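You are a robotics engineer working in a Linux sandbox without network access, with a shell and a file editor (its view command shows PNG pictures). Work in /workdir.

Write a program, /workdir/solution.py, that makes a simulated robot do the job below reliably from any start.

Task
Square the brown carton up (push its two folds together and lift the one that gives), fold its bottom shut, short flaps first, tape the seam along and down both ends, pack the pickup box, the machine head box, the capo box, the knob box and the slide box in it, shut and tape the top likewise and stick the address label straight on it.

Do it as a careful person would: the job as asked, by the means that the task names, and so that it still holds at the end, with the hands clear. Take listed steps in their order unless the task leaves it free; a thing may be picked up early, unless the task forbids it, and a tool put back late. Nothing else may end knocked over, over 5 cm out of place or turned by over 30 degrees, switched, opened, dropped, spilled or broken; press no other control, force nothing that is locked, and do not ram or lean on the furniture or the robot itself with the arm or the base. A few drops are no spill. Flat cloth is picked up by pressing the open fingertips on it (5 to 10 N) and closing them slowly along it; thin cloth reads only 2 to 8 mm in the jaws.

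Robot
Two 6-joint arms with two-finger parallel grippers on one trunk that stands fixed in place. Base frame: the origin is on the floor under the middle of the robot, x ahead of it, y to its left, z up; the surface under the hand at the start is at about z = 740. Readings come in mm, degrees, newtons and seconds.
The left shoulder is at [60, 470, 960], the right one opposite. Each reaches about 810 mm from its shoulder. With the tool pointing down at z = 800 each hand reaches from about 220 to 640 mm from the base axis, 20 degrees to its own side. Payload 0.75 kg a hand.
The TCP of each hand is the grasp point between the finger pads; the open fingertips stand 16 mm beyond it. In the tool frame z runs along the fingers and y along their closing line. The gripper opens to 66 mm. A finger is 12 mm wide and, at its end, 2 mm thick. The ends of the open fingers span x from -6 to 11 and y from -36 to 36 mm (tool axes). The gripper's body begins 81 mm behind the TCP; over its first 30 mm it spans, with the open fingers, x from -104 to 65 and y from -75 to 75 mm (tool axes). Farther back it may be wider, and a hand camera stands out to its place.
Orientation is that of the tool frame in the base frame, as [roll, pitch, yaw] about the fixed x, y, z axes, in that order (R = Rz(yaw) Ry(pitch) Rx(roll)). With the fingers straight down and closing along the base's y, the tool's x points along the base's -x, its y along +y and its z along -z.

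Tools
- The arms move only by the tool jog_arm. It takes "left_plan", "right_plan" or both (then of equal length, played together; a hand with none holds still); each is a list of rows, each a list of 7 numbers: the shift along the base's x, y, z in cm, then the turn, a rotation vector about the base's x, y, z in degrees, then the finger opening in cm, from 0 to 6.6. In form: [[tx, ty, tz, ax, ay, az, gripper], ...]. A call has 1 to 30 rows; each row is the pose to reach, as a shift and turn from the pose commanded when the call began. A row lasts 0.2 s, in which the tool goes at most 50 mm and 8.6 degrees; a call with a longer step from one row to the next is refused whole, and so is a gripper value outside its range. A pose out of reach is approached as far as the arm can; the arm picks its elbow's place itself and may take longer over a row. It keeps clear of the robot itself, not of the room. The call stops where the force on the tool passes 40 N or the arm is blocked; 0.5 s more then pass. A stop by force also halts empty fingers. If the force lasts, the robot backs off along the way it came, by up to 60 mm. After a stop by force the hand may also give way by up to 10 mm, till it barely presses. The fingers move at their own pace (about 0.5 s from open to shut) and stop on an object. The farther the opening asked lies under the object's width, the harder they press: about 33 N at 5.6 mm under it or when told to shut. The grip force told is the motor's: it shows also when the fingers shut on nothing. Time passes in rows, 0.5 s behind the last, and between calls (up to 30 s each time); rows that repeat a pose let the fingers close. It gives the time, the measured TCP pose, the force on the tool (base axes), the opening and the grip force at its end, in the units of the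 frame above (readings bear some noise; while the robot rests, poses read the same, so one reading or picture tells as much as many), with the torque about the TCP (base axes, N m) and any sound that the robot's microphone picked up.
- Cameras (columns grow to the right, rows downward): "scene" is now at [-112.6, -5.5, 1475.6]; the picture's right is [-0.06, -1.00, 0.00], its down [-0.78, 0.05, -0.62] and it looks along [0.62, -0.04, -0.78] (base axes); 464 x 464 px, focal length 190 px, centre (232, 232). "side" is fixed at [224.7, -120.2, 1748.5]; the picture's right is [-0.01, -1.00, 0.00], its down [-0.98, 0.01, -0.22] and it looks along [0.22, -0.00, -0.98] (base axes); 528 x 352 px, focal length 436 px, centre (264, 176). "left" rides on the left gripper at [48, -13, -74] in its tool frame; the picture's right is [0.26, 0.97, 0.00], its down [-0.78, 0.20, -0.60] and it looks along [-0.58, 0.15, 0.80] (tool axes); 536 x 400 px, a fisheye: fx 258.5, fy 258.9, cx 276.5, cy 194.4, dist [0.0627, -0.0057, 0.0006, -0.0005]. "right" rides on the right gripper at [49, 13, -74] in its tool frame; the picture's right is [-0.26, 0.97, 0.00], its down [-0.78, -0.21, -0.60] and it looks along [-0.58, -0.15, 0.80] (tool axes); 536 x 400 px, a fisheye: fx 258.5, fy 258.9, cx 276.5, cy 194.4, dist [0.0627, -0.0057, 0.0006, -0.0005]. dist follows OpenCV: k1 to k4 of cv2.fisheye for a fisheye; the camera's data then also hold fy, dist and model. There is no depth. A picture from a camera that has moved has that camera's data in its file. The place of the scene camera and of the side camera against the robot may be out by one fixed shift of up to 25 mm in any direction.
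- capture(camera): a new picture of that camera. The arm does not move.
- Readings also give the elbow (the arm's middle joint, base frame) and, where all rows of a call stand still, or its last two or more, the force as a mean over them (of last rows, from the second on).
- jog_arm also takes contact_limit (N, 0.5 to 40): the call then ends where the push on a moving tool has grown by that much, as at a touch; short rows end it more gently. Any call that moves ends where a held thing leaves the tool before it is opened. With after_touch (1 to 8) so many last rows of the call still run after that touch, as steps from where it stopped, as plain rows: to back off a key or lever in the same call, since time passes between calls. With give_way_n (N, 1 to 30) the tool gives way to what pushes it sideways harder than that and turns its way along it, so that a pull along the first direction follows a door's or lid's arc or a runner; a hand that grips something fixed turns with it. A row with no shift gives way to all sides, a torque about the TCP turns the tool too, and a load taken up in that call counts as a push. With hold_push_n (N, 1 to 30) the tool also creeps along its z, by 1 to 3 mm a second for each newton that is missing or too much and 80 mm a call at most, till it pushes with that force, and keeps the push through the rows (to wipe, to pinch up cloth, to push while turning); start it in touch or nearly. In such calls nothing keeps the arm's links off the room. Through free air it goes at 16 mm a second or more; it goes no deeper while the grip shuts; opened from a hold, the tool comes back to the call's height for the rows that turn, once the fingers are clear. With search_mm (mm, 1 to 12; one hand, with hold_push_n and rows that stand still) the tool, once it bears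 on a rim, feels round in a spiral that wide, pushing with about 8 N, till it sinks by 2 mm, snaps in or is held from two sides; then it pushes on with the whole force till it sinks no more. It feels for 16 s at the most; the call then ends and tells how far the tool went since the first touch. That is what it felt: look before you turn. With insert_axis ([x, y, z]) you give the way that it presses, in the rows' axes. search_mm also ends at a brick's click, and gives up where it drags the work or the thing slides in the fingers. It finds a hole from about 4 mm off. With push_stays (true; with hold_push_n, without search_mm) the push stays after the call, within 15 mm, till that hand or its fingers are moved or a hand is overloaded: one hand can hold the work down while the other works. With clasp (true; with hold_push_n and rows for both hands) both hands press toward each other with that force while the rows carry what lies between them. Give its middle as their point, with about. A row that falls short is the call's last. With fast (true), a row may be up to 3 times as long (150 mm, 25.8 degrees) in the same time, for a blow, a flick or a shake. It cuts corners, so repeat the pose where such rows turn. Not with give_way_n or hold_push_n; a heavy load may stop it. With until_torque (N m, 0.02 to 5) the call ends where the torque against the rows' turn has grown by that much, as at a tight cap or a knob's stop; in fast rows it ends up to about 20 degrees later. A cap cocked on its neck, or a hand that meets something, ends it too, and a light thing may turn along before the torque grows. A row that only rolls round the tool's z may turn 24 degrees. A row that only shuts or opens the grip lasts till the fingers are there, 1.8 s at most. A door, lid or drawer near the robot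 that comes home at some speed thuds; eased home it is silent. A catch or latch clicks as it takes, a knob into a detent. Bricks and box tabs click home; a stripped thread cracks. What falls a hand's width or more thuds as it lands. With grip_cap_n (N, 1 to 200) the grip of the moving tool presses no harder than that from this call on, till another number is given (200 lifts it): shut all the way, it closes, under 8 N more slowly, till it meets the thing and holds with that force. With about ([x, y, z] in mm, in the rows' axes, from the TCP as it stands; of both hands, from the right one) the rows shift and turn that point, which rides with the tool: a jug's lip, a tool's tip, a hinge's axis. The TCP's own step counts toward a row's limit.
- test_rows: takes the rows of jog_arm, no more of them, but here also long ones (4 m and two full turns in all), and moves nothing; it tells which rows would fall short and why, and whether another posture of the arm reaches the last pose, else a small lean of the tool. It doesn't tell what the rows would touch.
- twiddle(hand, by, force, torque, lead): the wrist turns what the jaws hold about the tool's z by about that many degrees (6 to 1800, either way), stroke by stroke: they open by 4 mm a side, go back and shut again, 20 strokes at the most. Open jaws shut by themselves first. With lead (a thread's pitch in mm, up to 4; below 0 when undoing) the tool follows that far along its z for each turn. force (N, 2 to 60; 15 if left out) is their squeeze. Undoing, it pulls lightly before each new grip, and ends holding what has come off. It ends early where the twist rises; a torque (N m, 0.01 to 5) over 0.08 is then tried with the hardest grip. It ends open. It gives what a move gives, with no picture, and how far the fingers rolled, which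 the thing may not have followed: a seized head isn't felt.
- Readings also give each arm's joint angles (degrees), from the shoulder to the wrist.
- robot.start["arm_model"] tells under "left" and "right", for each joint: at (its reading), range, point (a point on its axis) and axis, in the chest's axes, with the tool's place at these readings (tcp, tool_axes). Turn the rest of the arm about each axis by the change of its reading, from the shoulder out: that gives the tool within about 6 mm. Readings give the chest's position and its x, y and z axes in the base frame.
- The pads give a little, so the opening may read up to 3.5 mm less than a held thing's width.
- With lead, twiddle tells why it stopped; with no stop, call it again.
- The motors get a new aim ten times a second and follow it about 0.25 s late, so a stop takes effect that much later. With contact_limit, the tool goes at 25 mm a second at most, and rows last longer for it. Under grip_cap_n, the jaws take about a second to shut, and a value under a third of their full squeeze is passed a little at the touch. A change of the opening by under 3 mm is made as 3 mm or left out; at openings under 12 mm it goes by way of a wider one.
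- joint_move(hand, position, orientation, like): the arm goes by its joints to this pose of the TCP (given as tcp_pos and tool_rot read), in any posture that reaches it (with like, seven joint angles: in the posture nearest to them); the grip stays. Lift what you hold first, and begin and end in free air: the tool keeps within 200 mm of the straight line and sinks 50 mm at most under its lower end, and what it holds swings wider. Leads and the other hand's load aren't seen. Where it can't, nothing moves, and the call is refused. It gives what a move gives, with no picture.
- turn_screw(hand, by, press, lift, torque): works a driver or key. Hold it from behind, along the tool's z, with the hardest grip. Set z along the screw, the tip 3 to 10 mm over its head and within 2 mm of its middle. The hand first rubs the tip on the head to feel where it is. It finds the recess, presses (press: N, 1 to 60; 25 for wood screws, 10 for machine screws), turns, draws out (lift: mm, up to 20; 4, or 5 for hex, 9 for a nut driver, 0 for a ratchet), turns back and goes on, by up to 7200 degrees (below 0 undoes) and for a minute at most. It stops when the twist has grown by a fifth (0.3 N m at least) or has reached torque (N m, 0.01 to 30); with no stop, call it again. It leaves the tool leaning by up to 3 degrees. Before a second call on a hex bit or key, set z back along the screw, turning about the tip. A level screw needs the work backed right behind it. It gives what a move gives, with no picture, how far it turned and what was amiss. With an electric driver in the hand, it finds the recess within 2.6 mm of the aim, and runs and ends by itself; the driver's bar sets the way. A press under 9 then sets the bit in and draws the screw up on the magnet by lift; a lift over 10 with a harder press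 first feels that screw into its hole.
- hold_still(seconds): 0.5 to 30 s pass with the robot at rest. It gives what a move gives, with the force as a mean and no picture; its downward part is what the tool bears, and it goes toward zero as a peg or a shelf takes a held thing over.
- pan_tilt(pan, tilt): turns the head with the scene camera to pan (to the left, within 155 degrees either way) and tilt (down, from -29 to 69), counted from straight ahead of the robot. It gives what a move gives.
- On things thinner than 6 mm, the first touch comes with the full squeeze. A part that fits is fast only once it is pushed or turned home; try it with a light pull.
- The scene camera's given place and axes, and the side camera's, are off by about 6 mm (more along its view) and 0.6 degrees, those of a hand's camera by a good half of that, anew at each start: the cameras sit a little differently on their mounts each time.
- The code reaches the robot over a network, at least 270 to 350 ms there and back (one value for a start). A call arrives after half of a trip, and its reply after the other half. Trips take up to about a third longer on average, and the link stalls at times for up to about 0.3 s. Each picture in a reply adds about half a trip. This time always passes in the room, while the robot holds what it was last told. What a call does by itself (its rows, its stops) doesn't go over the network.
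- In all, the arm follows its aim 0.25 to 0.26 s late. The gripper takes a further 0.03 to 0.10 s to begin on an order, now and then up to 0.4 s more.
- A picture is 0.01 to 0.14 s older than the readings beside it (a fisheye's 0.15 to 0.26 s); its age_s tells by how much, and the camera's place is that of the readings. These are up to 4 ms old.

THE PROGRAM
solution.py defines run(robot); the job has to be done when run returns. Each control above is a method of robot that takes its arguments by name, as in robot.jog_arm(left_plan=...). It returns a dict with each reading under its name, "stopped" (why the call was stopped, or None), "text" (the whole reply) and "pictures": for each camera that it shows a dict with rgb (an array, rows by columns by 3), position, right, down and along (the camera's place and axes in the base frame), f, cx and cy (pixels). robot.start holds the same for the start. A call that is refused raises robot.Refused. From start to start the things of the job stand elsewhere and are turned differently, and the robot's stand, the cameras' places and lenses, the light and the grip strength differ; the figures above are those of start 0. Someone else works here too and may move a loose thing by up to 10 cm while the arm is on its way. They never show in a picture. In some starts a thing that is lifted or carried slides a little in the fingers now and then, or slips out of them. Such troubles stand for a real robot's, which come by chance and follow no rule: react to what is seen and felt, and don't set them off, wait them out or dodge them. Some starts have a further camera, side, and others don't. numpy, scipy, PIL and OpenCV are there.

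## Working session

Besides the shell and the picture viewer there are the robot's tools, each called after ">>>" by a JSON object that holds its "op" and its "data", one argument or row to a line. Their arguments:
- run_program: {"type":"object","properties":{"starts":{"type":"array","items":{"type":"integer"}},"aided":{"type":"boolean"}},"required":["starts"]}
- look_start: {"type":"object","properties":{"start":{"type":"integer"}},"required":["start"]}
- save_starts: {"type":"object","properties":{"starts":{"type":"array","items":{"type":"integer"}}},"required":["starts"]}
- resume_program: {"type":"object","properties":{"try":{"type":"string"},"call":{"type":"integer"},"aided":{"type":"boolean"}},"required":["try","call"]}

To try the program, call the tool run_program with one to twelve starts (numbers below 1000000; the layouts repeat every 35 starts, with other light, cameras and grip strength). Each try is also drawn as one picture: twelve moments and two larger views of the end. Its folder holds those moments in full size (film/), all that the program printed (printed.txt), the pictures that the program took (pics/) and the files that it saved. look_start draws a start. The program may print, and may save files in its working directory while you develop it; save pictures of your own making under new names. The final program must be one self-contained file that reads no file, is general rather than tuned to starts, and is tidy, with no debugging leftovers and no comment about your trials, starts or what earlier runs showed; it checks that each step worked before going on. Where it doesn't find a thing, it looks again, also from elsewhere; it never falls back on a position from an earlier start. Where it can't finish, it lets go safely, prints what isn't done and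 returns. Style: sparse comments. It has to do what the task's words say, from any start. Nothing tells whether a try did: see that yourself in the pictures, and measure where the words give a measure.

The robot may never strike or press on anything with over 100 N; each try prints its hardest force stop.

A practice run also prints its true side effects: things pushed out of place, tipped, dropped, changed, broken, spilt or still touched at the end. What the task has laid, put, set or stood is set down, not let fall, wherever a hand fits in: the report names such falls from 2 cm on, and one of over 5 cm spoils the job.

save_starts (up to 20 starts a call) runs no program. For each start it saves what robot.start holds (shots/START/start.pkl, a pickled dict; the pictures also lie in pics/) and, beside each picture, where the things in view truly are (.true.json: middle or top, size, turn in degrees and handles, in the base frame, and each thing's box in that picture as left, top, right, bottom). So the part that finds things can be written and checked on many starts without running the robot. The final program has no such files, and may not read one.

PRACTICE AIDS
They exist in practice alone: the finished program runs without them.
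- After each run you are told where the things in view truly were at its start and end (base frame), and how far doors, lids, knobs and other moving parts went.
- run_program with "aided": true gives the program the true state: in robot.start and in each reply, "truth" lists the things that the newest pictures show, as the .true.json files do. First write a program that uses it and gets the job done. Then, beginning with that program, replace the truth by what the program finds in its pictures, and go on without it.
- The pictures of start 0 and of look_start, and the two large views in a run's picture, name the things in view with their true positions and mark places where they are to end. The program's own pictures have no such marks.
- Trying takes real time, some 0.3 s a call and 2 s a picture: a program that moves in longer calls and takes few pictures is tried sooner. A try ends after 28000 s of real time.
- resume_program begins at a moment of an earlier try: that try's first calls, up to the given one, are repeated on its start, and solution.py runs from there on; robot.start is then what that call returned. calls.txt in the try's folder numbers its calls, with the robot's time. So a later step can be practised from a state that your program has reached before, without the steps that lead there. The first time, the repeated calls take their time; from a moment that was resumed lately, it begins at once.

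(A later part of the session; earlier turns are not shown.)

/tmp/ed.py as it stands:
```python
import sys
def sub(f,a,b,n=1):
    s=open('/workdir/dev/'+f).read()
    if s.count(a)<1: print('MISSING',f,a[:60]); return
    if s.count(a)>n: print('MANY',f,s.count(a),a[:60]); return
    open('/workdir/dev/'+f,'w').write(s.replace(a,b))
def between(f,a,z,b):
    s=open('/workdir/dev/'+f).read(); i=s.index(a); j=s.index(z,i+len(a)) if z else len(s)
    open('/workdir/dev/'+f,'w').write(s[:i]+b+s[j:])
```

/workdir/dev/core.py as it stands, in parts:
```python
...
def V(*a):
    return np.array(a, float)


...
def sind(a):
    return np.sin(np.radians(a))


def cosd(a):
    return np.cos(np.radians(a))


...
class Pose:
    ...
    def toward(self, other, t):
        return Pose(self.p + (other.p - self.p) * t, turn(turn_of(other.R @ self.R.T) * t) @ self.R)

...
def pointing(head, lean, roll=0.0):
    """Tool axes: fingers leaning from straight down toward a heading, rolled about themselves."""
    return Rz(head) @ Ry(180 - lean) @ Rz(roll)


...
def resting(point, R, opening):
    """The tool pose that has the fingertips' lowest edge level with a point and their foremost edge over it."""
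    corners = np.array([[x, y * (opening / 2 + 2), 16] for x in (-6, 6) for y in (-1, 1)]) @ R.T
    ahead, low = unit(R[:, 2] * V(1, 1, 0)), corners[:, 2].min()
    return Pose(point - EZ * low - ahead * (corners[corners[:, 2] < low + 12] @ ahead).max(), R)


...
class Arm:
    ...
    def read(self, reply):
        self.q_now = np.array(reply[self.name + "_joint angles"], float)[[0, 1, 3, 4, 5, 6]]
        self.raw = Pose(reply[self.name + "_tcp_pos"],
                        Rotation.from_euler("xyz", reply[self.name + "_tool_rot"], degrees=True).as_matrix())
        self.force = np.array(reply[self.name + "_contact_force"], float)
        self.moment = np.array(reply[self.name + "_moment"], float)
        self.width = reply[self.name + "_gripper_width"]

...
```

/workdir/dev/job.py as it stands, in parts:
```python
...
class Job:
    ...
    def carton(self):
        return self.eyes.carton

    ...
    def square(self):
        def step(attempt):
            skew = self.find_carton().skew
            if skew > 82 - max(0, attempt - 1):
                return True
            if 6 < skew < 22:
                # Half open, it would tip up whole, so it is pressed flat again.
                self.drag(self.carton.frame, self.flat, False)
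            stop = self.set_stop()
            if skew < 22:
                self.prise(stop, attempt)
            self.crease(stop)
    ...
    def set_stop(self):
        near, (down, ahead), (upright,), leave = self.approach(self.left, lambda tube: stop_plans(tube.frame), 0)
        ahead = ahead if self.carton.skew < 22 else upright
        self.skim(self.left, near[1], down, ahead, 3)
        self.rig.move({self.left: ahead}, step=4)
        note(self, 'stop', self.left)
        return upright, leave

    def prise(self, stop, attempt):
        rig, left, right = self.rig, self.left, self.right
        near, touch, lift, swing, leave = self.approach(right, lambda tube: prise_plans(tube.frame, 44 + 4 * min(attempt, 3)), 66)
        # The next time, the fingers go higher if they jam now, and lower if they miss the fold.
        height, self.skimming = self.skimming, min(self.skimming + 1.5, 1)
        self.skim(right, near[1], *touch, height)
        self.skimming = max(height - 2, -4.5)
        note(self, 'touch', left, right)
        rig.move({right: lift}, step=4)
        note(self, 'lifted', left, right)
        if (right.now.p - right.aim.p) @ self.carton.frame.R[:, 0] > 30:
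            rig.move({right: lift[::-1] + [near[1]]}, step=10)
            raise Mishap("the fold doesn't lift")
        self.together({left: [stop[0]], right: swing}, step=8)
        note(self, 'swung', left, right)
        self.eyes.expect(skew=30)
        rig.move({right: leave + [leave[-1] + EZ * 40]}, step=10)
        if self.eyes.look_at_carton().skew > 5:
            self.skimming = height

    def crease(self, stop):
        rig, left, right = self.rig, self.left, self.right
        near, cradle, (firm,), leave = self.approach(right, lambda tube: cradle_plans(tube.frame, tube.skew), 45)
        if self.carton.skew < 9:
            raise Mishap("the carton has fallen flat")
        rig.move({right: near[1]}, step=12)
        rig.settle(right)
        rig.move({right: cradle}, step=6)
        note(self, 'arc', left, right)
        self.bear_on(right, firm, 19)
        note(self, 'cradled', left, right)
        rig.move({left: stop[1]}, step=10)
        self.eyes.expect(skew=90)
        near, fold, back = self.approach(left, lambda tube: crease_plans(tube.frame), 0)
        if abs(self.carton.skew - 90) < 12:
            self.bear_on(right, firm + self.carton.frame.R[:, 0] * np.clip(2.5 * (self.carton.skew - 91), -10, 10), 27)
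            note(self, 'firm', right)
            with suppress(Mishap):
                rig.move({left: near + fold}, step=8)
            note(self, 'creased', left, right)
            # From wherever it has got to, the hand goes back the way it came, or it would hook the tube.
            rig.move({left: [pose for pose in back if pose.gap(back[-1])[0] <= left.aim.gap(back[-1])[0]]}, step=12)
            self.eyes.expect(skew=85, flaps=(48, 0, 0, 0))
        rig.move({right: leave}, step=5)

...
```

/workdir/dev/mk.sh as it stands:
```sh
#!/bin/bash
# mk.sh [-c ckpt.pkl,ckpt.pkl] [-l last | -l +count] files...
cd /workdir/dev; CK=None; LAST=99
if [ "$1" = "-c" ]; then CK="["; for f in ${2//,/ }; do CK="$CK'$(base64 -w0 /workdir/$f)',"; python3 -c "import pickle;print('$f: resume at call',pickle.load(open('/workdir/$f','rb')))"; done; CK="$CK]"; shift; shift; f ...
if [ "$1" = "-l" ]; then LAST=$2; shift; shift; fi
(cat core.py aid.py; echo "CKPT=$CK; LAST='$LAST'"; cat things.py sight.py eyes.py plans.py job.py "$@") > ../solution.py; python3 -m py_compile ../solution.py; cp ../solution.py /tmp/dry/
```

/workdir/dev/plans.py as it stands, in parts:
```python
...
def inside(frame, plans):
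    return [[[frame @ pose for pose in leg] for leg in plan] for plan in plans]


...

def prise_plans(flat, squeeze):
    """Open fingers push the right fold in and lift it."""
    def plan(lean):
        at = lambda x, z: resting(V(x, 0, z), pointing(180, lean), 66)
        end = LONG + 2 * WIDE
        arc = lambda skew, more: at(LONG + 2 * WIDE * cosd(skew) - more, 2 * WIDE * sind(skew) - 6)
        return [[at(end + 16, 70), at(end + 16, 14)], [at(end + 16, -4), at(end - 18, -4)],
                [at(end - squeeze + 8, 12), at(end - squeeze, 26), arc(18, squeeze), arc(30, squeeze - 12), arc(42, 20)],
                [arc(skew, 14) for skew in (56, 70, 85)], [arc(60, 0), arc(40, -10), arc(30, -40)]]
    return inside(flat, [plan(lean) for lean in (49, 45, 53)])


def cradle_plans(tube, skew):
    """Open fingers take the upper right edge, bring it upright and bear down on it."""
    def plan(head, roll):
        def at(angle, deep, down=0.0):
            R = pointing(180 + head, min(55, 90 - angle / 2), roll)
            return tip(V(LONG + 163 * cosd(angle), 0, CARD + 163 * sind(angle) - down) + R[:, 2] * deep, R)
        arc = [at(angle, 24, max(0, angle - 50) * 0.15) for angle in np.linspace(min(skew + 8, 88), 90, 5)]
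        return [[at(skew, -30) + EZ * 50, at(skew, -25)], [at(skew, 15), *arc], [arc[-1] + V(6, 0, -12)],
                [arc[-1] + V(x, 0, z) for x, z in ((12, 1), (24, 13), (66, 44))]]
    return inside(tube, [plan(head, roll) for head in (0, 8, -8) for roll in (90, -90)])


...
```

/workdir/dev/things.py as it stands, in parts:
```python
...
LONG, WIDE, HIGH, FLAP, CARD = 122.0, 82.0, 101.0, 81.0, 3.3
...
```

>>> {"op": "resume_program", "data": {
  "try": "111_start119",
  "call": 251,
  "aided": true
}}

```text
start 119: the program ran to its end; ended at 625 s after 74 calls; force stops 0; side effects: none; picture: runs/112_start119/film.png
truly, at the start (base frame, mm): brown carton middle [454.0, -138.0, 742.0], turned -90.0 degrees; pickup box middle [292.0, 195.0, 759.0], turned -88.0 degrees; brown carton inside top [410.0, -138.0, 823.0], turned -90.0 degrees; machine head box middle [388.0, 191.0, 756.0], turned -101.0 degrees; capo box middle [311.0, 38.0, 753.0], turned -94.0 degrees; knob box middle [451.0, 69.0, 754.0], turned -12.0 degrees; slide box middle [616.0, 55.0, 756.0], turned 135.0 degrees; address label middle [557.0, 184.0, 815.0], turned -100.0 degrees; brown carton left bottom flap middle [367.0, -98.0, 748.0], turned to 0.0 degrees (shut 90.0, open 0.0); brown carton front bottom flap middle [363.0, -138.0, 742.0], turned to 0.0 degrees (shut 90.0, open 0.0); brown carton left wall middle [454.0, -98.0, 748.0], turned to 2.0 degrees (shut 90.0, open 0.0); brown carton back bottom flap middle [363.0, -298.0, 751.0], turned to 0.0 degrees (shut 90.0, open 0.0); brown carton back wall middle [454.0, -298.0, 751.0], turned to 178.0 degrees (shut 90.0, open 0.0); brown carton left top flap middle [542.0, -98.0, 748.0], turned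 to 0.0 degrees (shut 90.0, open 0.0); label feeder middle [583.0, 179.0, 777.0], turned -100.0 degrees; brown carton front top flap middle [546.0, -138.0, 742.0], turned to 0.0 degrees (shut 90.0, open 0.0)
truly, at the end (base frame, mm): brown carton middle [448.0, -11.0, 743.0], turned -109.0 degrees; pickup box middle [342.0, 324.0, 759.0], turned -150.0 degrees; machine head box middle [462.0, 294.0, 756.0], turned -30.0 degrees; capo box middle [281.0, 234.0, 753.0], turned -90.0 degrees; knob box middle [267.0, 354.0, 754.0], turned -60.0 degrees; slide box middle [343.0, 415.0, 756.0], turned 120.0 degrees; address label middle [557.0, 184.0, 815.0], turned -100.0 degrees; brown carton back bottom flap middle [358.0, 4.0, 907.0], turned to -1.0 degrees (shut 90.0, open 0.0); brown carton left bottom flap middle [403.0, 97.0, 823.0], turned to 41.1 degrees (shut 90.0, open 0.0); brown carton back wall middle [444.0, -25.0, 906.0], turned to 95.4 degrees (shut 90.0, open 0.0); brown carton left wall middle [485.0, 98.0, 825.0], turned to 84.6 degrees (shut 90.0, open 0.0); brown carton back top flap middle [531.0, -54.0, 905.0], turned to 0.0 degrees (shut 90.0, open 0.0); brown carton left top flap middle [568.0, 70.0, 824.0], turned to 0.0 degrees (shut 90.0, open 0.0); brown carton front bottom flap middle [361.0, 19.0, 742.0], turned to -1.7 degrees (shut 90.0, open 0.0); brown carton right bottom flap middle [324.0, -105.0, 825.0], turned to 0.2 degrees (shut 90.0, open 0.0); red tape gun middle [472.0, -505.0, 769.0], turned 31.0 degrees
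truly, parts that move: brown carton left bottom flap turns from 90 (shut) to 0 (open) degrees: 0 at the start, 0 to 80.8 on the way, 41.1 at the end; brown carton front bottom flap turns from 90 (shut) to 0 (open) degrees: 0 at the start, -1.7 to 0.6 on the way, -1.7 at the end; brown carton left wall turns from 90 (shut) to 0 (open) degrees: 2 at the start, 2 to 92.3 on the way, 84.6 at the end; brown carton back bottom flap turns from 90 (shut) to 0 (open) degrees: 0 at the start, -1 to 0 on the way, -1 at the end; brown carton back wall turns from 90 (shut) to 0 (open) degrees: 178 at the start, 87.7 to 178 on the way, 95.4 at the end; brown carton left top flap turns from 90 (shut) to 0 (open) degrees: 0 at the start, 0 to 0 on the way, 0 at the end; brown carton front top flap turns from 90 (shut) to 0 (open) degrees: 0 at the start, 0 to 0.3 on the way, 0.3 at the end; brown carton back top flap turns from 90 (shut) to 0 (open) degrees: 0 at the start, 0 to 0 on the way, 0 at the end
```

```bash
cd /workdir; cat runs/112_start119/log.txt | /tmp/f 200 | grep -v "^begin\|^TEXT" | cut -c1-200 | head -40
```

```text
===== 2 square the carton up t 483.3 call 251
 see carton #255 325/1 [414.8 -17.3] -95 L skew 2(2.0) flaps [-0. 0. 0. -0.]([0.0, None, 0.1, None]) err[5. 0.5] 0.2
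 see carton #262 311/0 [415. -17.] -95 L skew 2(2.0) flaps [-0. 0. 0. -0.]([0.0, None, 0.1, 0.0]) err[5.2 0.8] 0.2
felt #265 l e[ 2.4 -0.5 4.4] F[-5.8 -7.3 11. ] w0 | C[411, -18, 742] yaw-95 lw=2 
stop #267 l e[0.2 1.5 4.3] F[-8.5 -7.2 11.8] w0 | C[410, -24, 742] yaw-94 lw=2 
 see carton #272 252/2 [413.7 -23.7] -94 L skew 2(2.0) flaps [-0. 0. 0. -0.]([0.0, 0.0, 0.1, None]) err[4.8 0.3] -0.2
felt #277 r e[-0.7 -0.4 6.5] F[ 11.7 -14.1 27.7] w66 | C[409, -25, 742] yaw-94 lw=2 
touch #278 l e[-1.3 6.2 4.1] F[-9.2 -2.7 12.1] w0 r e[6.7 5.5 2.9] F[12.5 -3.1 12.8] w66 | C[411, -22, 742] yaw-96 lw=2 
lifted #280 l e[-6.6 10.7 4.1] F[-8. 0.2 7.8] w0 r e[4.2 3.4 1.6] F[ 5.6 -0.9 -0.1] w66 | C[415, -17, 742] yaw-96.6 lw=42.4.3 
swung #281 l e[-4.2 5.8 3.5] F[-0.8 5. -2.2] w0 r e[2.2 3.3 1.8] F[ 4.1 -1.6 4.3] w66 | C[411, -18, 743] yaw-96.6 lw=86.2.3 
 see carton #286 177/4 [415.4 -18.5] -94 L skew 26(25.7) flaps [-0. 0. 0. -0.]([0.0, 0.3, 0.6, None]) err[4.5 0.5] -0.4
 see carton #291 188/0 [415.2 -18.6] -94 L skew 26(25.7) flaps [-0. 0. 0. -0.]([0.0, 0.3, 0.6, None]) err[4.3 0.4] -0.4
arc #295 l e[-6.2 5.3 5.3] F[-8.7 1.1 -3.4] w0 r e[3.4 5.1 7.9] F[12. -7.1 10.9] w45 | C[414, -20, 742] yaw-95 lw=90.1.3 
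cradled #299 l e[-6. 4.7 5.1] F[-4.7 1.1 -1.9] w0 r e[-1.9 6.8 19. ] F[ 4.1 -0.2 18.4] w46 | C[415, -19, 742] yaw-95 lw=89.3.3 
 see carton #309 175/6 [419. -17.5] -95 L skew 89(89.5) flaps [ 3. -0. -1. 0.]([0.0, 0.3, None, 0.0]) err[4.2 1.3] 0.2
firm #312 r e[-3.3 6.6 18.7] F[ 3.3 -2.8 16. ] w46 | C[415, -19, 742] yaw-95.2 lw=91.8.3 
STOP stopped in row 1 (right hand): the held thing left the tool; the commanded pose is now the measured one []
creased #315 l e[-0.3 -2.5 4.5] F[-2.6 -3.2 2.8] w0 r e[-3.5 9.4 19.1] F[ 0.5 -1. 4.1] w45 | C[447, -13, 742] yaw-108 bbf=-1.2 lbf=52.7 lw=87.2.3 
RESYNC right False [ 7.1 1.8 22.1]
 see carton #325 209/15 [453.3 -10.7] -109 L skew 85(84.6) flaps [48. -0. -3. -4.]([41.1, 0.2, -1.7, -1.0])
CHECKPOINT 3 325
```

```bash
cd /workdir; cat > dev/x1.py <<'E'
_pp=prise_plans
def prise_plans(flat,squeeze):
    out=_pp(flat,squeeze)
    for p in out: p[3]=[p[2][-1]]; p[4]=[p[4][1].toward(p[2][-1],0.5),p[4][2]]
    return out
E
bash dev/mk.sh -c runs/111_start119/ck_2.pkl,runs/111_start103/ck_2.pkl,runs/111_start115/ck_2.pkl -l 2 stub.py x1.py
```

```text
runs/111_start119/ck_2.pkl: resume at call 251
runs/111_start103/ck_2.pkl: resume at call 404
runs/111_start115/ck_2.pkl: resume at call 288
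```

>>> {"op": "resume_program", "data": {
  "try": "111_start119",
  "call": 251
}}

```text
start 119: the program ran to its end; ended at 1558 s after 633 calls; force stops 4, the hardest at 45 N; side effects: none; picture: runs/113_start119/film.png
truly, at the start (base frame, mm): brown carton middle [454.0, -138.0, 742.0], turned -90.0 degrees; pickup box middle [292.0, 195.0, 759.0], turned -88.0 degrees; brown carton inside top [410.0, -138.0, 823.0], turned -90.0 degrees; machine head box middle [388.0, 191.0, 756.0], turned -101.0 degrees; capo box middle [311.0, 38.0, 753.0], turned -94.0 degrees; knob box middle [451.0, 69.0, 754.0], turned -12.0 degrees; slide box middle [616.0, 55.0, 756.0], turned 135.0 degrees; address label middle [557.0, 184.0, 815.0], turned -100.0 degrees; brown carton left bottom flap middle [367.0, -98.0, 748.0], turned to 0.0 degrees (shut 90.0, open 0.0); brown carton front bottom flap middle [363.0, -138.0, 742.0], turned to 0.0 degrees (shut 90.0, open 0.0); brown carton left wall middle [454.0, -98.0, 748.0], turned to 2.0 degrees (shut 90.0, open 0.0); brown carton back bottom flap middle [363.0, -298.0, 751.0], turned to 0.0 degrees (shut 90.0, open 0.0); brown carton back wall middle [454.0, -298.0, 751.0], turned to 178.0 degrees (shut 90.0, open 0.0); brown carton left top flap middle [542.0, -98.0, 748.0], turned to 0.0 degrees (shut 90.0, open 0.0); label feeder middle [583.0, 179.0, 777.0], turned -100.0 degrees; brown carton front top flap middle [546.0, -138.0, 742.0], turned to 0.0 degrees (shut 90.0, open 0.0)
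truly, at the end (base frame, mm): brown carton middle [407.0, -7.0, 742.0], turned -94.0 degrees; pickup box middle [342.0, 324.0, 759.0], turned -150.0 degrees; brown carton inside top [362.0, -4.0, 823.0], turned -94.0 degrees; machine head box middle [462.0, 294.0, 756.0], turned -30.0 degrees; capo box middle [281.0, 234.0, 753.0], turned -90.0 degrees; knob box middle [267.0, 354.0, 754.0], turned -60.0 degrees; slide box middle [343.0, 415.0, 756.0], turned 120.0 degrees; address label middle [561.0, 191.0, 815.0], turned -100.0 degrees; brown carton left wall middle [410.0, 34.0, 753.0], turned to 5.3 degrees (shut 90.0, open 0.0); brown carton left bottom flap middle [323.0, 40.0, 753.0], turned to 0.1 degrees (shut 90.0, open 0.0); brown carton left top flap middle [497.0, 27.0, 753.0], turned to 0.1 degrees (shut 90.0, open 0.0); brown carton front bottom flap middle [316.0, 0.0, 742.0], turned to 0.1 degrees (shut 90.0, open 0.0); label feeder middle [587.0, 186.0, 777.0], turned -100.0 degrees; brown carton front top flap middle [498.0, -14.0, 742.0], turned to 0.2 degrees (shut 90.0, open 0.0); brown carton right wall middle [392.0, -206.0, 749.0], turned to 5.3 degrees (shut 90.0, open 0.0); red tape gun middle [472.0, -505.0, 769.0], turned 31.0 degrees
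truly, parts that move: brown carton left bottom flap turns from 90 (shut) to 0 (open) degrees: 0 at the start, 0 to 0.1 on the way, 0.1 at the end; brown carton front bottom flap turns from 90 (shut) to 0 (open) degrees: 0 at the start, 0 to 0.6 on the way, 0.1 at the end; brown carton left wall turns from 90 (shut) to 0 (open) degrees: 2 at the start, 2 to 44.5 on the way, 5.3 at the end; brown carton back bottom flap turns from 90 (shut) to 0 (open) degrees: 0 at the start, 0 to 0.3 on the way, 0.3 at the end; brown carton back wall turns from 90 (shut) to 0 (open) degrees: 178 at the start, 135.5 to 178 on the way, 174.7 at the end; brown carton left top flap turns from 90 (shut) to 0 (open) degrees: 0 at the start, 0 to 1.5 on the way, 0.1 at the end; brown carton front top flap turns from 90 (shut) to 0 (open) degrees: 0 at the start, -0.1 to 0.3 on the way, 0.2 at the end; brown carton right wall turns from 90 (shut) to 0 (open) degrees: 2 at the start, 2 to 44.5 on the way, 5.3 at the end
trying again: stopped in row 17 (right hand): the force on the tool passed its limit at 45 N (the readings are from after the stop); the commanded pose is now the measured one
trying again: stopped in row 16 (right hand): the force on the tool passed its limit at 44 N (the readings are from after the stop); the commanded pose is now the measured one
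trying again: the carton has fallen flat
trying again: the carton has fallen flat
trying again: the carton has fallen flat
trying again: the carton has fallen flat
trying again: stopped in row 17 (right hand): the force on the tool passed its limit at 45 N (the readings are from after the stop); the commanded pose is now the measured one
trying again: stopped in row 16 (right hand): the force on the tool passed its limit at 44 N (the readings are from after the stop); the commanded pose is now the measured one
trying again: the carton has fallen flat
trying again: the carton has fallen flat
trying again: the carton has fallen flat
trying again: the carton has fallen flat
TROUBLE 2 the carton doesn't square up
```

```bash
cd /workdir; cat runs/113_start119/log.txt | /tmp/f 200 | grep -v "^begin\|^TEXT" | cut -c1-200 | head -60
```

```text
===== 2 square the carton up t 483.3 call 251
 see carton #255 324/1 [414.8 -17.4] -95 L skew 2(None) flaps [-0. 0. 0. -0.]([None, None, None, None])
 see carton #262 310/0 [414.9 -17.1] -95 L skew 2(None) flaps [-0. 0. 0. -0.]([None, None, None, None])
felt #265 l e[ 2. -0.2 4.2] F[-7.3 -7.7 12.1] w0 | 
stop #267 l e[-0.7 0.7 4.3] F[-7. -6.5 9.9] w0 | 
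 see carton #272 249/2 [414. -23.] -94 L skew 2(None) flaps [-0. 0. 0. -0.]([None, None, None, None])
felt #275 r e[1.7 0.1 6.5] F[ 10.7 -12.5 28.2] w66 | 
touch #276 l e[-1.5 4.6 4.3] F[-7.7 -2.7 11. ] w0 r e[7.3 5.7 2.8] F[13.7 -4.5 14.9] w66 | 
lifted #278 l e[-7.1 10.1 4.4] F[-8.5 -0. 8.7] w0 r e[4. 4.5 2.1] F[ 7. -0.5 0.1] w66 | 
swung #279 l e[-5.1 5.4 3.4] F[-0.4 3.8 -0.5] w0 r e[2.3 3.5 2.7] F[ 3.6 0.7 -2.2] w66 | 
 see carton #284 234/0 [416.7 -17.9] -94 L skew 9(None) flaps [-0. 0. 0. -0.]([None, None, None, None])
 see carton #290 218/0 [416.7 -18.1] -94 L skew 9(None) flaps [-0. 0. 0. -0.]([None, None, None, None])
STOP stopped in row 17 (right hand): the force on the tool passed its limit at 45 N (the readings are from after the stop); the commanded pose is now the measured one []
MISHAP stopped in row 17 (right hand): the force on the tool passed its limit at 45 N (the readings are from after the stop); the commanded pose is now the measured one
RESYNC left True [ -5. 1.3 -11.5]
RESYNC right True [-5.5 0.1 3.6]
 see carton #304 306/0 [431.7 4.5] -92 L skew 3(None) flaps [-0. 0. 0. -0.]([None, None, None, None])
 see carton #309 297/1 [432.2 4.6] -92 L skew 3(None) flaps [-0. 0. 0. -0.]([None, None, None, None])
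felt #312 l e[1.3 0.4 4.5] F[-7.3 -9.1 12.4] w0 | 
stop #314 l e[-0.1 0.8 4.4] F[-9.4 -8.4 14.9] w0 | 
 see carton #322 234/1 [431.2 -2.6] -91 L skew 4(None) flaps [-0. 0. 0. -0.]([None, None, None, None])
felt #325 r e[1.7 3.1 6.5] F[ 5.5 -9. 19.1] w66 | 
touch #326 l e[1.7 2.7 4.1] F[-4.3 -1.9 6.3] w0 r e[7.2 2.6 2.8] F[14.1 -8.6 14.7] w66 | 
lifted #328 l e[-0.3 6.1 4.3] F[-3.8 -1.4 6.6] w0 r e[3.1 0.8 0.7] F[ 3.1 -1. -2.5] w66 | 
swung #329 l e[0.3 3.8 3.5] F[ 3.3 3.7 -2.6] w0 r e[2.2 0.6 1.2] F[ 2. -0.1 -2.1] w66 | 
 see carton #334 226/2 [431.8 1.1] -92 L skew 10(None) flaps [-0. 0. 0. -0.]([None, None, None, None])
 see carton #342 210/4 [431.6 1.4] -92 L skew 10(None) flaps [-0. 0. 0. -0.]([None, None, None, None])
STOP stopped in row 16 (right hand): the force on the tool passed its limit at 44 N (the readings are from after the stop); the commanded pose is now the measured one []
MISHAP stopped in row 16 (right hand): the force on the tool passed its limit at 44 N (the readings are from after the stop); the commanded pose is now the measured one
RESYNC left True [ -4.8 -1.1 -10. ]
RESYNC right True [-4.5 0.1 2.9]
 see carton #356 313/0 [435.9 9.5] -93 L skew 3(None) flaps [-0. 0. 0. -0.]([None, None, None, None])
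 see carton #362 306/0 [436.4 9.7] -93 L skew 3(None) flaps [-0. 0. 0. -0.]([None, None, None, None])
felt #365 l e[ 2. -0.2 4.3] F[-6.3 -8.8 12.1] w0 | 
stop #367 l e[0.2 1.1 4.3] F[-9.5 -8.1 12.9] w0 | 
 see carton #375 232/1 [433.9 2.7] -92 L skew 4(None) flaps [-0. 0. 0. -0.]([None, None, None, None])
felt #378 r e[ 0.9 -0.4 6.2] F[ 8.2 -15.3 23.6] w66 | 
touch #379 l e[2.1 2.7 4. ] F[-5. -4.7 9.4] w0 r e[8.6 5.1 2.9] F[16.2 -4.9 20.7] w66 | 
lifted #381 l e[-0.5 6.1 4.4] F[-4.2 -0.5 5.9] w0 r e[1. 1.1 1.2] F[ 2. -0.2 -2.7] w66 | 
swung #382 l e[0.9 3.2 3.4] F[ 3. 4.4 -2.2] w0 r e[0.5 0.5 2. ] F[ 1.2 -1.2 -2.6] w66 | 
 see carton #387 246/2 [437.8 5.2] -92 L skew 6(None) flaps [-0. 0. 0. -0.]([None, None, None, None])
 see carton #393 239/1 [437.9 5.3] -92 L skew 6(None) flaps [-0. 0. 0. -0.]([None, None, None, None])
MISHAP the carton has fallen flat
 see carton #403 300/0 [437.5 5.2] -92 L skew 6(None) flaps [-0. 0. 0. -0.]([None, None, None, None])
 see carton #411 289/1 [438. 5.4] -92 L skew 6(None) flaps [-0. 0. 0. -0.]([None, None, None, None])
felt #415 l e[0.9 1.5 4.3] F[-7.8 -7.8 12.7] w0 | 
stop #417 l e[2.2 1.7 6.5] F[-5.9 -5.1 10.7] w0 | 
 see carton #422 219/1 [439.6 -3.4] -93 L skew 7(None) flaps [-0. 0. 0. -0.]([None, None, None, None])
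felt #425 r e[ 1.3 -0.6 6.4] F[ 8.2 -14.3 23.1] w66 | 
touch #426 l e[3. 2.4 4.1] F[-1.5 -2.8 6.2] w0 r e[7.8 3.7 2.7] F[14.6 -6.3 19.3] w66 | 
lifted #428 l e[-0.4 6.3 4.4] F[-4.2 -0.6 6. ] w0 r e[0.5 0.4 1. ] F[ 0.9 -1.7 -2.9] w66 | 
swung #429 l e[1.5 2. 3.4] F[ 2.2 3.9 -1.7] w0 r e[0.9 1.1 1.8] F[ 0. -1. -3.] w66 | 
 see carton #434 242/1 [447.1 -2.3] -92 L skew 6(None) flaps [-0. 0. 0. -0.]([None, None, None, None])
 see carton #439 229/2 [447.2 -2.2] -92 L skew 6(None) flaps [-0. 0. 0. -0.]([None, None, None, None])
MISHAP the carton has fallen flat
 see carton #448 308/0 [446.6 -2.4] -92 L skew 6(None) flaps [-0. 0. 0. -0.]([None, None, None, None])
 see carton #453 286/0 [447.2 -2.1] -92 L skew 6(None) flaps [-0. 0. 0. -0.]([None, None, None, None])
felt #459 l e[-0.9 1. 4.2] F[-6.7 -9.5 12.4] w0 | 
stop #461 l e[-0.8 0.7 4.3] F[-7.1 -6.1 10.4] w0 | 
 see carton #469 228/1 [445.6 -8.] -91 L skew 6(None) flaps [-0. 0. 0. -0.]([None, None, None, None])
```

```bash
cd /workdir; for f in runs/111*/log.txt runs/107*/log.txt; do grep -A3 -m1 '^swung' $f | grep -m1 "see carton" | sed -E 's/.*skew ([0-9]+).*/\1/' ; done | tr '\n' ' '; cat > /tmp/e5.py <<'E'
exec(open('/tmp/ed.py').read())
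sub('job.py','if self.carton.skew < 9:','if self.carton.skew < 18:')
sub('job.py','if 6 < skew < 22:','if 5 < skew < 20:')
sub('job.py','            if skew < 22:\n','            if skew < 20:\n')
sub('job.py','ahead if self.carton.skew < 22 else upright','ahead if self.carton.skew < 20 else upright')
sub('job.py','44 + 4 * min(attempt, 3)','44 + 4 * (attempt % 4)')
between('plans.py','def prise_plans','def cradle_plans','''def prise_plans(flat, squeeze):
    """Open fingers push the right fold in and lift it. They come upright as it rises, or the whole tube would tip up."""
    def plan(slant):
        at = lambda x, z, lean=slant: resting(V(x, 0, z), pointing(180, lean), 66)
        end = LONG + 2 * WIDE
        arc = lambda skew, more, under, lean=slant: at(LONG + 2 * WIDE * cosd(skew) - more, 2 * WIDE * sind(skew) - under, lean)
        return [[at(end + 16, 70), at(end + 16, 14)], [at(end + 16, -4), at(end - 18, -4)],
                [at(end - squeeze + 8, 12), at(end - squeeze, 26), arc(18, squeeze, 6), arc(30, squeeze - 14, 10, 40), arc(42, 17, 16, 28)],
                [arc(56, 12, 19, 18), arc(70, 9, 20, 12), arc(90, 8, 20, 12)], [arc(60, 0, 20, 18), arc(40, -10, 16, 28), arc(30, -40, 6, 35)]]
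    return inside(flat, [plan(slant) for slant in (49, 45, 53)])


''')
E
python3 /tmp/e5.py; bash dev/mk.sh stub.py; cat dev/da.sh; sed -n 1,45p dev/stub.py
```

```text
25 25 25 27 26 26 26 26 24 25 26 13 24 24 26 27 24 25 25 26 25 25 25 26 #!/bin/bash
# dry-run many layouts, two at a time
cd /workdir/dev; export OMP_NUM_THREADS=1 OPENBLAS_NUM_THREADS=1
echo ${@:-$(seq 0 34)} | tr ' ' '\n' | xargs -P2 -I{} sh -c 'python3 dry.py {} > /tmp/dry/{}.out 2>&1; echo {} $(grep -c relocate /tmp/dry/{}/log.txt) $(grep "^site" /tmp/dry/{}/log.txt | sed "s/site \(.\)[a-z]*/\1/; s/740\. *//; s/\.[0-9]*//g") $(grep "trying again" /tmp/dry/{}.out | sort | uniq -c | cut -c1-90) $(tail -1 /tmp/dry/{}.out | sed "s/<run_path>.//" | cut -c1-100)'
def note(job,tag,*arms,roller=False):
    rig=job.rig; F=job.carton.frame; x=''
    if roller: x=f"roller{F.inv()@(job.right.now@job.hold.inv()@ROLLER)} {job.heard().count('rip')}rip {'snap'*job.heard().count('snap')}"
    log(f"{tag} #{rig.robot.n}",*[f"{a.name[0]} e{F.R.T@(a.now.p-a.aim.p)} F{F.R.T@a.force} w{a.width:.0f}" for a in arms],x,'|',re.sub(r' (bw|rw)=[-0-9.]*','',cstate(rig.reply)))
def check(name,m,*more):
    T=Counted.T; s=f"  see {name} #{Counted.last} {m.met:.0f}/{m.missed:.0f}"; p=m.thing
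    if name=='carton':
        g=lambda n: T.get('brown carton '+n,{}).get('now'); fl=('left','right','back','front') if p.floored and p.standing else ('left','right','front','back'); t=T.get('brown carton inside')
        s+=f" {p.frame.p} {p.frame.yaw:.0f} {'S' if p.standing else 'L'} skew {p.skew:.0f}({g('left wall')}) flaps {np.round(p.flaps)}({[g(n+(' top flap' if p.floored else ' bottom flap')) for n in fl]})"
        if t:
            G=place(*t['top'][:2],TABLE,t['yaw']); fr=G@Pose((82*cosd(p.skew),0,0)) if p.standing else G@Pose((0,-44 if p.floored else 44,0))
            s+=f" err{(p.frame.p-fr.p)[:2]} {wrap(p.frame.yaw-fr.yaw):.1f}"
    elif p is not None:
        k,o,per={'gun':('red tape gun',0,360),'label':('address label',90,360)}.get(name,(name,0,180)); t=T.get(k)
        s+=f" {p.p} {p.yaw:.0f}"+(f" err{p.p-t['centre']} {wrap(p.yaw-t['yaw']-o,per):.1f}" if t else '')+' '+' '.join(str(np.round(a,1)) for a in more)
    log(s)
class Blind(Eyes):
    def see(s,*n): return []
    def survey(s):
        T=truth(s.rig.robot.start); s.top=GRID[...,0]>245; s.free=(GRID[...,0]>262)&(GRID[...,0]<680)&(GRID[...,1]<560); pts=[]
        for n,t in T.items():
            if n in BOXES: s.put_box(n,place(*t['centre'],t['yaw']))
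        t=T['address label']; s.put_label(place(*t['centre'],t['yaw']+90)); t=T.get('red tape gun',dict(centre=(540,-560,769),yaw=5)); s.put_gun(place(*t['centre'],t['yaw']))
        s.room['wall']=(Pose((300,min(t['centre'][1]-245,-760)-110,1000)),(2000,200,1000))
        t=T['brown carton inside']; s.carton=Carton(place(*t['top'][:2],TABLE,t['yaw'])@Pose((0,44,0)),skew=2); s.expect()
        P=s.rig.robot.start.get('clutter')
        if P is not None: s.room.clutter=cKDTree(P[0]); s.free=P[1]
    def look_at_gun(s): return s.gun
    def find_gun(s): return s.gun
    def look_at_label(s): return s.label
    def label_on_feeder(s): return False
    def label_on_carton(s,p): return True
    def seam_taped(s): return True,True
    def gun_in_hand(s,arm,hold,v=None): return hold
    def look_at_boxes(s,v=None): pass
    def look_at_box(s,n,arm): return s.boxes[n]
    def box_in_hand(s,n,arm,hold): return hold
    def look_at_carton(s,v=None): s.expect(); return s.carton
FIRST=0
def run(robot):
    global Eyes
    if DRY: Eyes=Blind
    robot=Counted(robot)
    job=restore(robot) if CKPT else Job(robot)
    if DRY: job.eyes.__class__=Blind
```

```bash
cd /workdir; bash dev/mk.sh -c runs/111_start119/ck_2.pkl,runs/111_start103/ck_2.pkl,runs/111_start115/ck_2.pkl -l 2 stub.py
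```

```text
runs/111_start119/ck_2.pkl: resume at call 251
runs/111_start103/ck_2.pkl: resume at call 404
runs/111_start115/ck_2.pkl: resume at call 288
```

>>> {"op": "resume_program", "data": {
  "try": "111_start119",
  "call": 251,
  "aided": true
}}

```text
start 119: the program ran to its end; ended at 622 s after 71 calls; force stops 0; side effects: none; picture: runs/114_start119/film.png
truly, at the start (base frame, mm): brown carton middle [454.0, -138.0, 742.0], turned -90.0 degrees; pickup box middle [292.0, 195.0, 759.0], turned -88.0 degrees; brown carton inside top [410.0, -138.0, 823.0], turned -90.0 degrees; machine head box middle [388.0, 191.0, 756.0], turned -101.0 degrees; capo box middle [311.0, 38.0, 753.0], turned -94.0 degrees; knob box middle [451.0, 69.0, 754.0], turned -12.0 degrees; slide box middle [616.0, 55.0, 756.0], turned 135.0 degrees; address label middle [557.0, 184.0, 815.0], turned -100.0 degrees; brown carton left bottom flap middle [367.0, -98.0, 748.0], turned to 0.0 degrees (shut 90.0, open 0.0); brown carton front bottom flap middle [363.0, -138.0, 742.0], turned to 0.0 degrees (shut 90.0, open 0.0); brown carton left wall middle [454.0, -98.0, 748.0], turned to 2.0 degrees (shut 90.0, open 0.0); brown carton back bottom flap middle [363.0, -298.0, 751.0], turned to 0.0 degrees (shut 90.0, open 0.0); brown carton back wall middle [454.0, -298.0, 751.0], turned to 178.0 degrees (shut 90.0, open 0.0); brown carton left top flap middle [542.0, -98.0, 748.0], turned to 0.0 degrees (shut 90.0, open 0.0); label feeder middle [583.0, 179.0, 777.0], turned -100.0 degrees; brown carton front top flap middle [546.0, -138.0, 742.0], turned to 0.0 degrees (shut 90.0, open 0.0)
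truly, at the end (base frame, mm): brown carton middle [450.0, -3.0, 743.0], turned -108.0 degrees; pickup box middle [342.0, 324.0, 759.0], turned -150.0 degrees; machine head box middle [462.0, 294.0, 756.0], turned -30.0 degrees; capo box middle [281.0, 234.0, 753.0], turned -90.0 degrees; knob box middle [267.0, 354.0, 754.0], turned -60.0 degrees; slide box middle [343.0, 415.0, 756.0], turned 120.0 degrees; address label middle [557.0, 184.0, 815.0], turned -100.0 degrees; brown carton back bottom flap middle [361.0, 10.0, 908.0], turned to -1.0 degrees (shut 90.0, open 0.0); brown carton back wall middle [447.0, -19.0, 905.0], turned to 95.9 degrees (shut 90.0, open 0.0); brown carton left bottom flap middle [405.0, 104.0, 823.0], turned to 40.6 degrees (shut 90.0, open 0.0); brown carton left wall middle [487.0, 105.0, 824.0], turned to 84.1 degrees (shut 90.0, open 0.0); brown carton back top flap middle [534.0, -47.0, 904.0], turned to 0.0 degrees (shut 90.0, open 0.0); brown carton left top flap middle [570.0, 78.0, 823.0], turned to 0.0 degrees (shut 90.0, open 0.0); brown carton front bottom flap middle [363.0, 26.0, 743.0], turned to -2.0 degrees (shut 90.0, open 0.0); brown carton right bottom flap middle [328.0, -99.0, 825.0], turned to 0.0 degrees (shut 90.0, open 0.0); red tape gun middle [472.0, -505.0, 769.0], turned 31.0 degrees
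truly, parts that move: brown carton left bottom flap turns from 90 (shut) to 0 (open) degrees: 0 at the start, 0 to 62.1 on the way, 40.6 at the end; brown carton front bottom flap turns from 90 (shut) to 0 (open) degrees: 0 at the start, -2 to 0.9 on the way, -2 at the end; brown carton left wall turns from 90 (shut) to 0 (open) degrees: 2 at the start, 2 to 93.7 on the way, 84.1 at the end; brown carton back bottom flap turns from 90 (shut) to 0 (open) degrees: 0 at the start, -2.5 to 0 on the way, -1 at the end; brown carton back wall turns from 90 (shut) to 0 (open) degrees: 178 at the start, 86.3 to 178 on the way, 95.9 at the end; brown carton left top flap turns from 90 (shut) to 0 (open) degrees: 0 at the start, 0 to 0 on the way, 0 at the end; brown carton front top flap turns from 90 (shut) to 0 (open) degrees: 0 at the start, 0 to 0.9 on the way, 0.9 at the end; brown carton right wall turns from 90 (shut) to 0 (open) degrees: 2 at the start, 2 to 93.7 on the way, 84.1 at the end
```

```bash
cd /workdir; cat runs/114_start119/log.txt | /tmp/f 200 | grep -v "^TEXT" | cut -c1-200 | head -40
```

```text
===== 2 square the carton up t 483.3 call 251
 see carton #255 326/0 [414.8 -17.4] -95 L skew 2(2.0) flaps [-0. 0. 0. -0.]([0.0, None, 0.1, None]) err[5. 0.4] 0.1
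begin approach left 3.8 [14] 30 [ 34.6 25.3 114.9 -101. -23.7 -17.5]
 see carton #262 313/0 [414.9 -17.] -95 L skew 2(2.0) flaps [-0. 0. 0. -0.]([0.0, None, 0.1, 0.0]) err[5.1 0.8] 0.2
begin approach left 1.4 [14] 30 [ 34.5 25.3 115. -100.9 -23.6 -17.6]
felt #266 l e[-1.1 1.5 4.2] F[-7.8 -8.7 13. ] w0 | C[411, -18, 742] yaw-95 lw=2 
stop #268 l e[-0.9 1.1 4.6] F[-8.9 -8.1 12.1] w0 | C[410, -22, 742] yaw-95 lw=2 
begin approach right 9.5 [1] 3 [ -0.4 20.4 127.4 63.8 54.6 -137. ]
 see carton #276 252/2 [413.9 -22.9] -94 L skew 2(2.0) flaps [-0. 0. 0. -0.]([0.0, 0.0, 0.1, None]) err[5. 0.1] -0.3
begin approach right 14.0 [1] 3 [ -1.5 20.7 126.7 62.5 55.5 -137.1]
felt #279 r e[1.1 0.4 6.5] F[ 9.6 -12.6 28.7] w66 | C[410, -24, 742] yaw-94 lw=2 
touch #280 l e[-2.3 6. 4. ] F[-8.9 -2.1 11.5] w0 r e[6.6 5.3 3. ] F[10.6 -3.1 10.4] w66 | C[411, -21, 742] yaw-96 lw=2 
lifted #282 l e[-10.5 13.9 4.2] F[-11.5 0.5 8.6] w0 r e[6.4 4.8 2.2] F[ 8.6 -0.5 0.2] w66 | C[418, -13, 742] yaw-97 lw=37.4 
swung #283 l e[-9.9 8.4 3.4] F[-2.8 5. -1.4] w0 r e[ 0.6 7.8 19.2] F[ 6.3 0.2 16.5] w65 | C[415, -12, 743] yaw-96 tilt1 lw=87.9 
 see carton #288 176/2 [414.3 -17.4] -95 L skew 27(26.9) flaps [-0. 0. 0. -0.]([0.0, 0.0, 0.8, None]) err[5.5 0.4] -0.3
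begin approach right 1.2 [0] 6 [ -2.2 12.7 127.7 66.9 65.4 -44. ]
 see carton #293 187/2 [414.2 -17.8] -95 L skew 27(26.9) flaps [-0. 0. 0. -0.]([0.0, 0.0, 0.8, None]) err[5.4 0. ] -0.2
begin approach right 0.0 [0] 6 [ -2.2 12.7 127.7 66.8 65.5 -43.9]
arc #297 l e[-7.7 5.4 5.8] F[-9.1 0.5 -3.3] w0 r e[2.2 5.3 8. ] F[12.3 -5.3 10.8] w45 | C[413, -19, 743] yaw-96 lw=90.6 
cradled #300 l e[-7.6 4.8 5.6] F[-4.5 -0.2 -1.7] w0 r e[-1.7 6.3 15.8] F[ 5. 1.1 19.8] w46 | C[414, -18, 742] yaw-96 lw=89.6 
begin approach left 2.2 [0] 9 [ 52.8 6.1 152.1 16.6 -47. -7.4]
 see carton #307 176/8 [417.7 -16.2] -96 L skew 89(89.6) flaps [ 2. -0. -0. 1.]([0.0, 0.0, None, 0.0]) err[5. 1.4] 0.4
begin approach left 0.0 [0] 9 [ 51.1 6.2 151.9 13.9 -46.7 -6.3]
firm #310 r e[-4.3 6.4 18.9] F[ 3.6 -2.3 16.2] w46 | C[414, -18, 742] yaw-96.2 lw=91.8 
STOP stopped in row 30 (right hand): the held thing left the tool; the commanded pose is now the measured one []
creased #312 l e[-1.2 -1.5 4.9] F[-2.2 -2.8 1.1] w0 r e[-6.7 8.6 22. ] F[0.6 1.7 1.4] w45 | C[450, -3, 743] yaw-108 tilt1 bbf=-1 fbf=-2 lbf=40.6 lw=84.2 
RESYNC right False [ 8.1 5. 23.3]
 see carton #322 207/16 [456.4 -2.9] -108 L skew 84(84.1) flaps [48. -1. -3. -4.]([40.6, 0.0, -2.0, -1.0])
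CHECKPOINT 3 322
```

```bash
cd /workdir; cat > /tmp/e6.py <<'E'
exec(open('/tmp/ed.py').read())
sub('plans.py','arc(30, squeeze - 14, 10, 40), arc(42, 17, 16, 28)],','arc(30, squeeze - 14, 9, 40), arc(42, 17, 13, 29)],')
sub('plans.py','[arc(56, 12, 19, 18), arc(70, 9, 20, 12), arc(90, 8, 20, 12)], [arc(60, 0, 20, 18), arc(40, -10, 16, 28), arc(30, -40, 6, 35)]]','[arc(56, 12, 15, 20), arc(70, 9, 15, 14), arc(90, 8, 15, 14)], [arc(60, 0, 12, 20), arc(40, -10, 8, 29), arc(30, -40, 2, 35)]]')
E
python3 /tmp/e6.py; for r in 105 116 111; do grep -B9 -A1 "long flap isn't down" runs/111_start$r/log.txt | /tmp/f 250 | grep -v "^begin" | cut -c1-250; echo; done | head -50; grep -c "long flap isn't" runs/11[01]*/printed.txt | grep -v ":0"
```

```text
short flaps #370 l e[ 6.3 -3.8 45.7] F[-10.6 1.1 24.7] w64 r e[11.4 0.8 8.8] F[ 5.7 -0.5 10.3] w66 | C[317, -242, 871] yaw-49 tilt90 bbf=-2.4.5 fbf=-1.5 lbf=45.1 lw=87.4 rbf=81.8 
wedge #371 l e[ 6.5 -3.4 45.5] F[-13.4 1.3 28.2] w64 r e[9.4 2.6 7.4] F[5.2 0.4 7.6] w65 | C[318, -242, 871] yaw-49 tilt90 bbf=-1.4.8 fbf=-1.5 lbf=43.7 lw=87.6 rbf=45.3 
 see carton #377 84/5 [ 379.6 -190.8 922. ] -49 S skew 86(85.3) flaps [90. 87. -3. 0.]([44.6, 45.2, -1.4, -1.5]) err[ 0.6 -4.1] -0.3
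near flap #380 l e[-0.7 0.2 -2.3] F[ 0.1 -0.8 1.6] w66 r e[3.5 1.6 0.4] F[0.8 0.5 1.6] w66 | C[355, -186, 871] yaw-59 tilt90 bbf=-1.2.9 lbf=41.8 lw=85.5 rbf=45 
 see carton #385 143/7 [ 427.3 -153.3 922. ] -60 S skew 86(85.1) flaps [42. 58. -1. -2.]([41.0, 45.0, -1.2, -1.6]) err[ 0. -4.] -0.7
MISHAP a long flap isn't down
--
wedge #419 l e[3.5 0.9 3.2] F[-3.9 -0.1 2.8] w66 r e[10.9 0.4 4.6] F[7.1 2.1 6.3] w63 | C[319, -249, 873] yaw-44 tilt90 bbf=-1.5 fbf=-1.5 lbf=90.2 lw=87.7 rbf=96.8 
 see carton #425 67/8 [ 374. -191.6 922. ] -44 S skew 88(87.8) flaps [89. 86. -2. 0.]([91.8, 98.4, -1.4, -1.5]) err[ 1. -3.7] -0.6
near flap #428 l e[ -5.9 -25.6 40.3] F[-5.4 -7.7 18.8] w66 r e[ 7.1 0.6 -1.1] F[3.2 3. 2. ] w63 | C[317, -225, 871] yaw-56 tilt91 bbf=-1.4 btf=12.6 fbf=29.8 lbf=94.1 lw=91.9 rbf=99.2 
 see carton #433 138/10 [ 410.5 -161.9 922. ] -66 S skew 90(89.7) flaps [76. 74. 11. -2.]([77.2, 75.4, 10.7, -1.2]) err[-0.5 -3.9] -0.6
MISHAP a long flap isn't down

wedge #318 l e[ 1. -1. 1.1] F[-1.8 -0.4 1.6] w66 r e[6.2 0.2 4.2] F[2.9 1.6 7.1] w64 | C[322, -239, 871] yaw-46 tilt90 bbf=-1.5 fbf=-1.5 lbf=91.1 lw=87.6 rbf=96.2 
 see carton #324 78/9 [ 380.9 -181.2 922. ] -46 S skew 88(87.6) flaps [90. 86. -4. -0.]([93.4, 98.9, -1.5, -1.4]) err[-0.4 3.1] -0.5
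near flap #327 l e[ -3.4 -27.6 37.9] F[ -1.7 -10.2 17.3] w65 r e[ 6.8 -1. -1.4] F[4.2 6.1 3.2] w64 | C[325, -220, 871] yaw-57 tilt90 bbf=-1.4 btf=3.8 fbf=30.2 lbf=93.8 lw=92.3 rbf=98.9 
 see carton #332 124/7 [ 414.3 -154.2 922. ] -64 S skew 89(89.7) flaps [75. 75. 11. -2.]([76.9, 74.5, 10.3, -1.2]) err[-3.3 3.1] 0.6
MISHAP a long flap isn't down


runs/110_start101/printed.txt:1
runs/110_start111/printed.txt:4
runs/111_start105/printed.txt:2
runs/111_start116/printed.txt:1
```

```bash
cd /workdir; sed -n '/^def varied/,/^class Eyes/p' dev/eyes.py; sed -n '/def expect/,$p' dev/eyes.py
```

```text
def varied(carton, x):
    return Carton(slid(carton.frame, x), carton.standing, np.clip(carton.skew + x[3], 1, 130), carton.flaps + x[4:], carton.floored)


def leeway(carton):
    """How far the carton's place, skew and flaps may differ from what is expected."""
    return V(20, 20, 8, 1e-3 if carton.floored else 5, *[12 if carton.skew > 60 else 1e-3] * 4)


def match_carton(carton, views):
    x, met, missed = fit(lambda x: [(varied(carton, x).skin(), CARTON_VOTES)], leeway(carton), views, (16, 10, 6, 4, 3, 3))
    return Match(varied(carton, x), met, missed)


def brown_covered(carton, views):
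    skin = carton.skin()
    return sum(view.cover(skin, CARTON_VOTES) / (np.count_nonzero(view.kind == BROWN) + 3000) for view in views)


def grope_for_carton(carton, views):
    """A first guess at a carton that is far from what was expected."""
    merit = lambda x: brown_covered(varied(carton, x), views) - np.abs(x).sum() / 5000
    x, steps = np.zeros(8), np.diag([30, 30, 8, 12, 15, 15, 15, 15])
    for span in (4, 4, 3, 2):
        for k in range(8):
            if leeway(varied(carton, x))[k] > 1:
                tries = [x + steps[k] * n for n in range(-2 * span, 2 * span + 1) if k > 2 or abs(n) <= span]
                x = max((y for y in tries if np.all(np.abs(carton.flaps + y[4:] - 30) < 75)), key=merit, default=x)
        steps = steps * 0.7
    return varied(carton, x)


class Eyes:
    def expect(self, **state):
        self.carton = self.carton.but(**state)
        self.ways[self.carton.standing] = self.carton
        self.room["carton"] = self.carton.block()

    def search_carton(self, way, views):
        """A first guess at the carton anywhere on the table, lying or standing in some way."""
        spot = peaks(tally(views, CARTON_VOTES, TABLE + 80), 240, self.top)[0]
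        frame = way.frame + (spot - way.block()[0].p) * V(1, 1, 0)
        return max((way.but(frame=frame.turned(EZ * yaw, spot)) for yaw in range(-90, 91, 15)),
                   key=lambda guess: brown_covered(guess, views))

    def look_at_carton(self, views=None):
        views = views or self.see()
        match = match_carton(self.carton, views)
        for k, guess in enumerate((self.carton, self.last_seen, *self.ways.values())):
            if match.share < (0.9 if k < 2 else 0.78):
                other = match_carton(grope_for_carton(guess if k < 2 else self.search_carton(guess, views), views), views)
                gain = brown_covered(other.thing, views) - brown_covered(match.thing, views)
                log('    alt', k, round(gain, 3), round(other.share, 2), round(match.share, 2))
                match = other if gain > 0.015 and other.share > match.share - 0.03 else match
        check('carton', match, views)
        if match.share < 0.6:
            raise self.lost("carton")
        self.carton = self.last_seen = match.thing
        self.expect()
        return self.carton

    def seam_taped(self):
        """Whether the flaps lie shut with tape along the seam, and whether tape shows on both end walls."""
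        views = self.see()
        carton = self.look_at_carton(views)
        strips = [(EZ, [(x + dx, y, 2) for dx in range(-20, 21, 5) for y in (-10, 10)]) for x in (-95, -45, 0, 45, 95)]
        strips += [(EX * end, [(end * (LONG + 2), y, z) for y in range(-12, 13, 4) for z in (-15, -20, -25)]) for end in (1, -1)]

        def contrast(view, points):
            """How much more orange a strip is than the card on both sides of it."""
            colour = sample(view.colour, view.project(carton.frame @ (points + EY * V(0, -50, 50)[:, None, None]))) + 1e-3
            strip, *sides = np.median(np.log(colour[..., 0] / colour[..., 2]), axis=1)
            return strip - max(sides)
        shown = [max((contrast(view, points) for view in views if unit(carton.frame.inv() @ view.pose.p - points[0]) @ normal > 0.15),
                     default=0) for normal, points in strips]
        log('TAPE', [round(float(s), 2) for s in shown], carton.flaps)
        return carton.flaps[2:].min() > 68 and min(shown[:5]) > 0.22, min(shown[5:]) > 0.09
```

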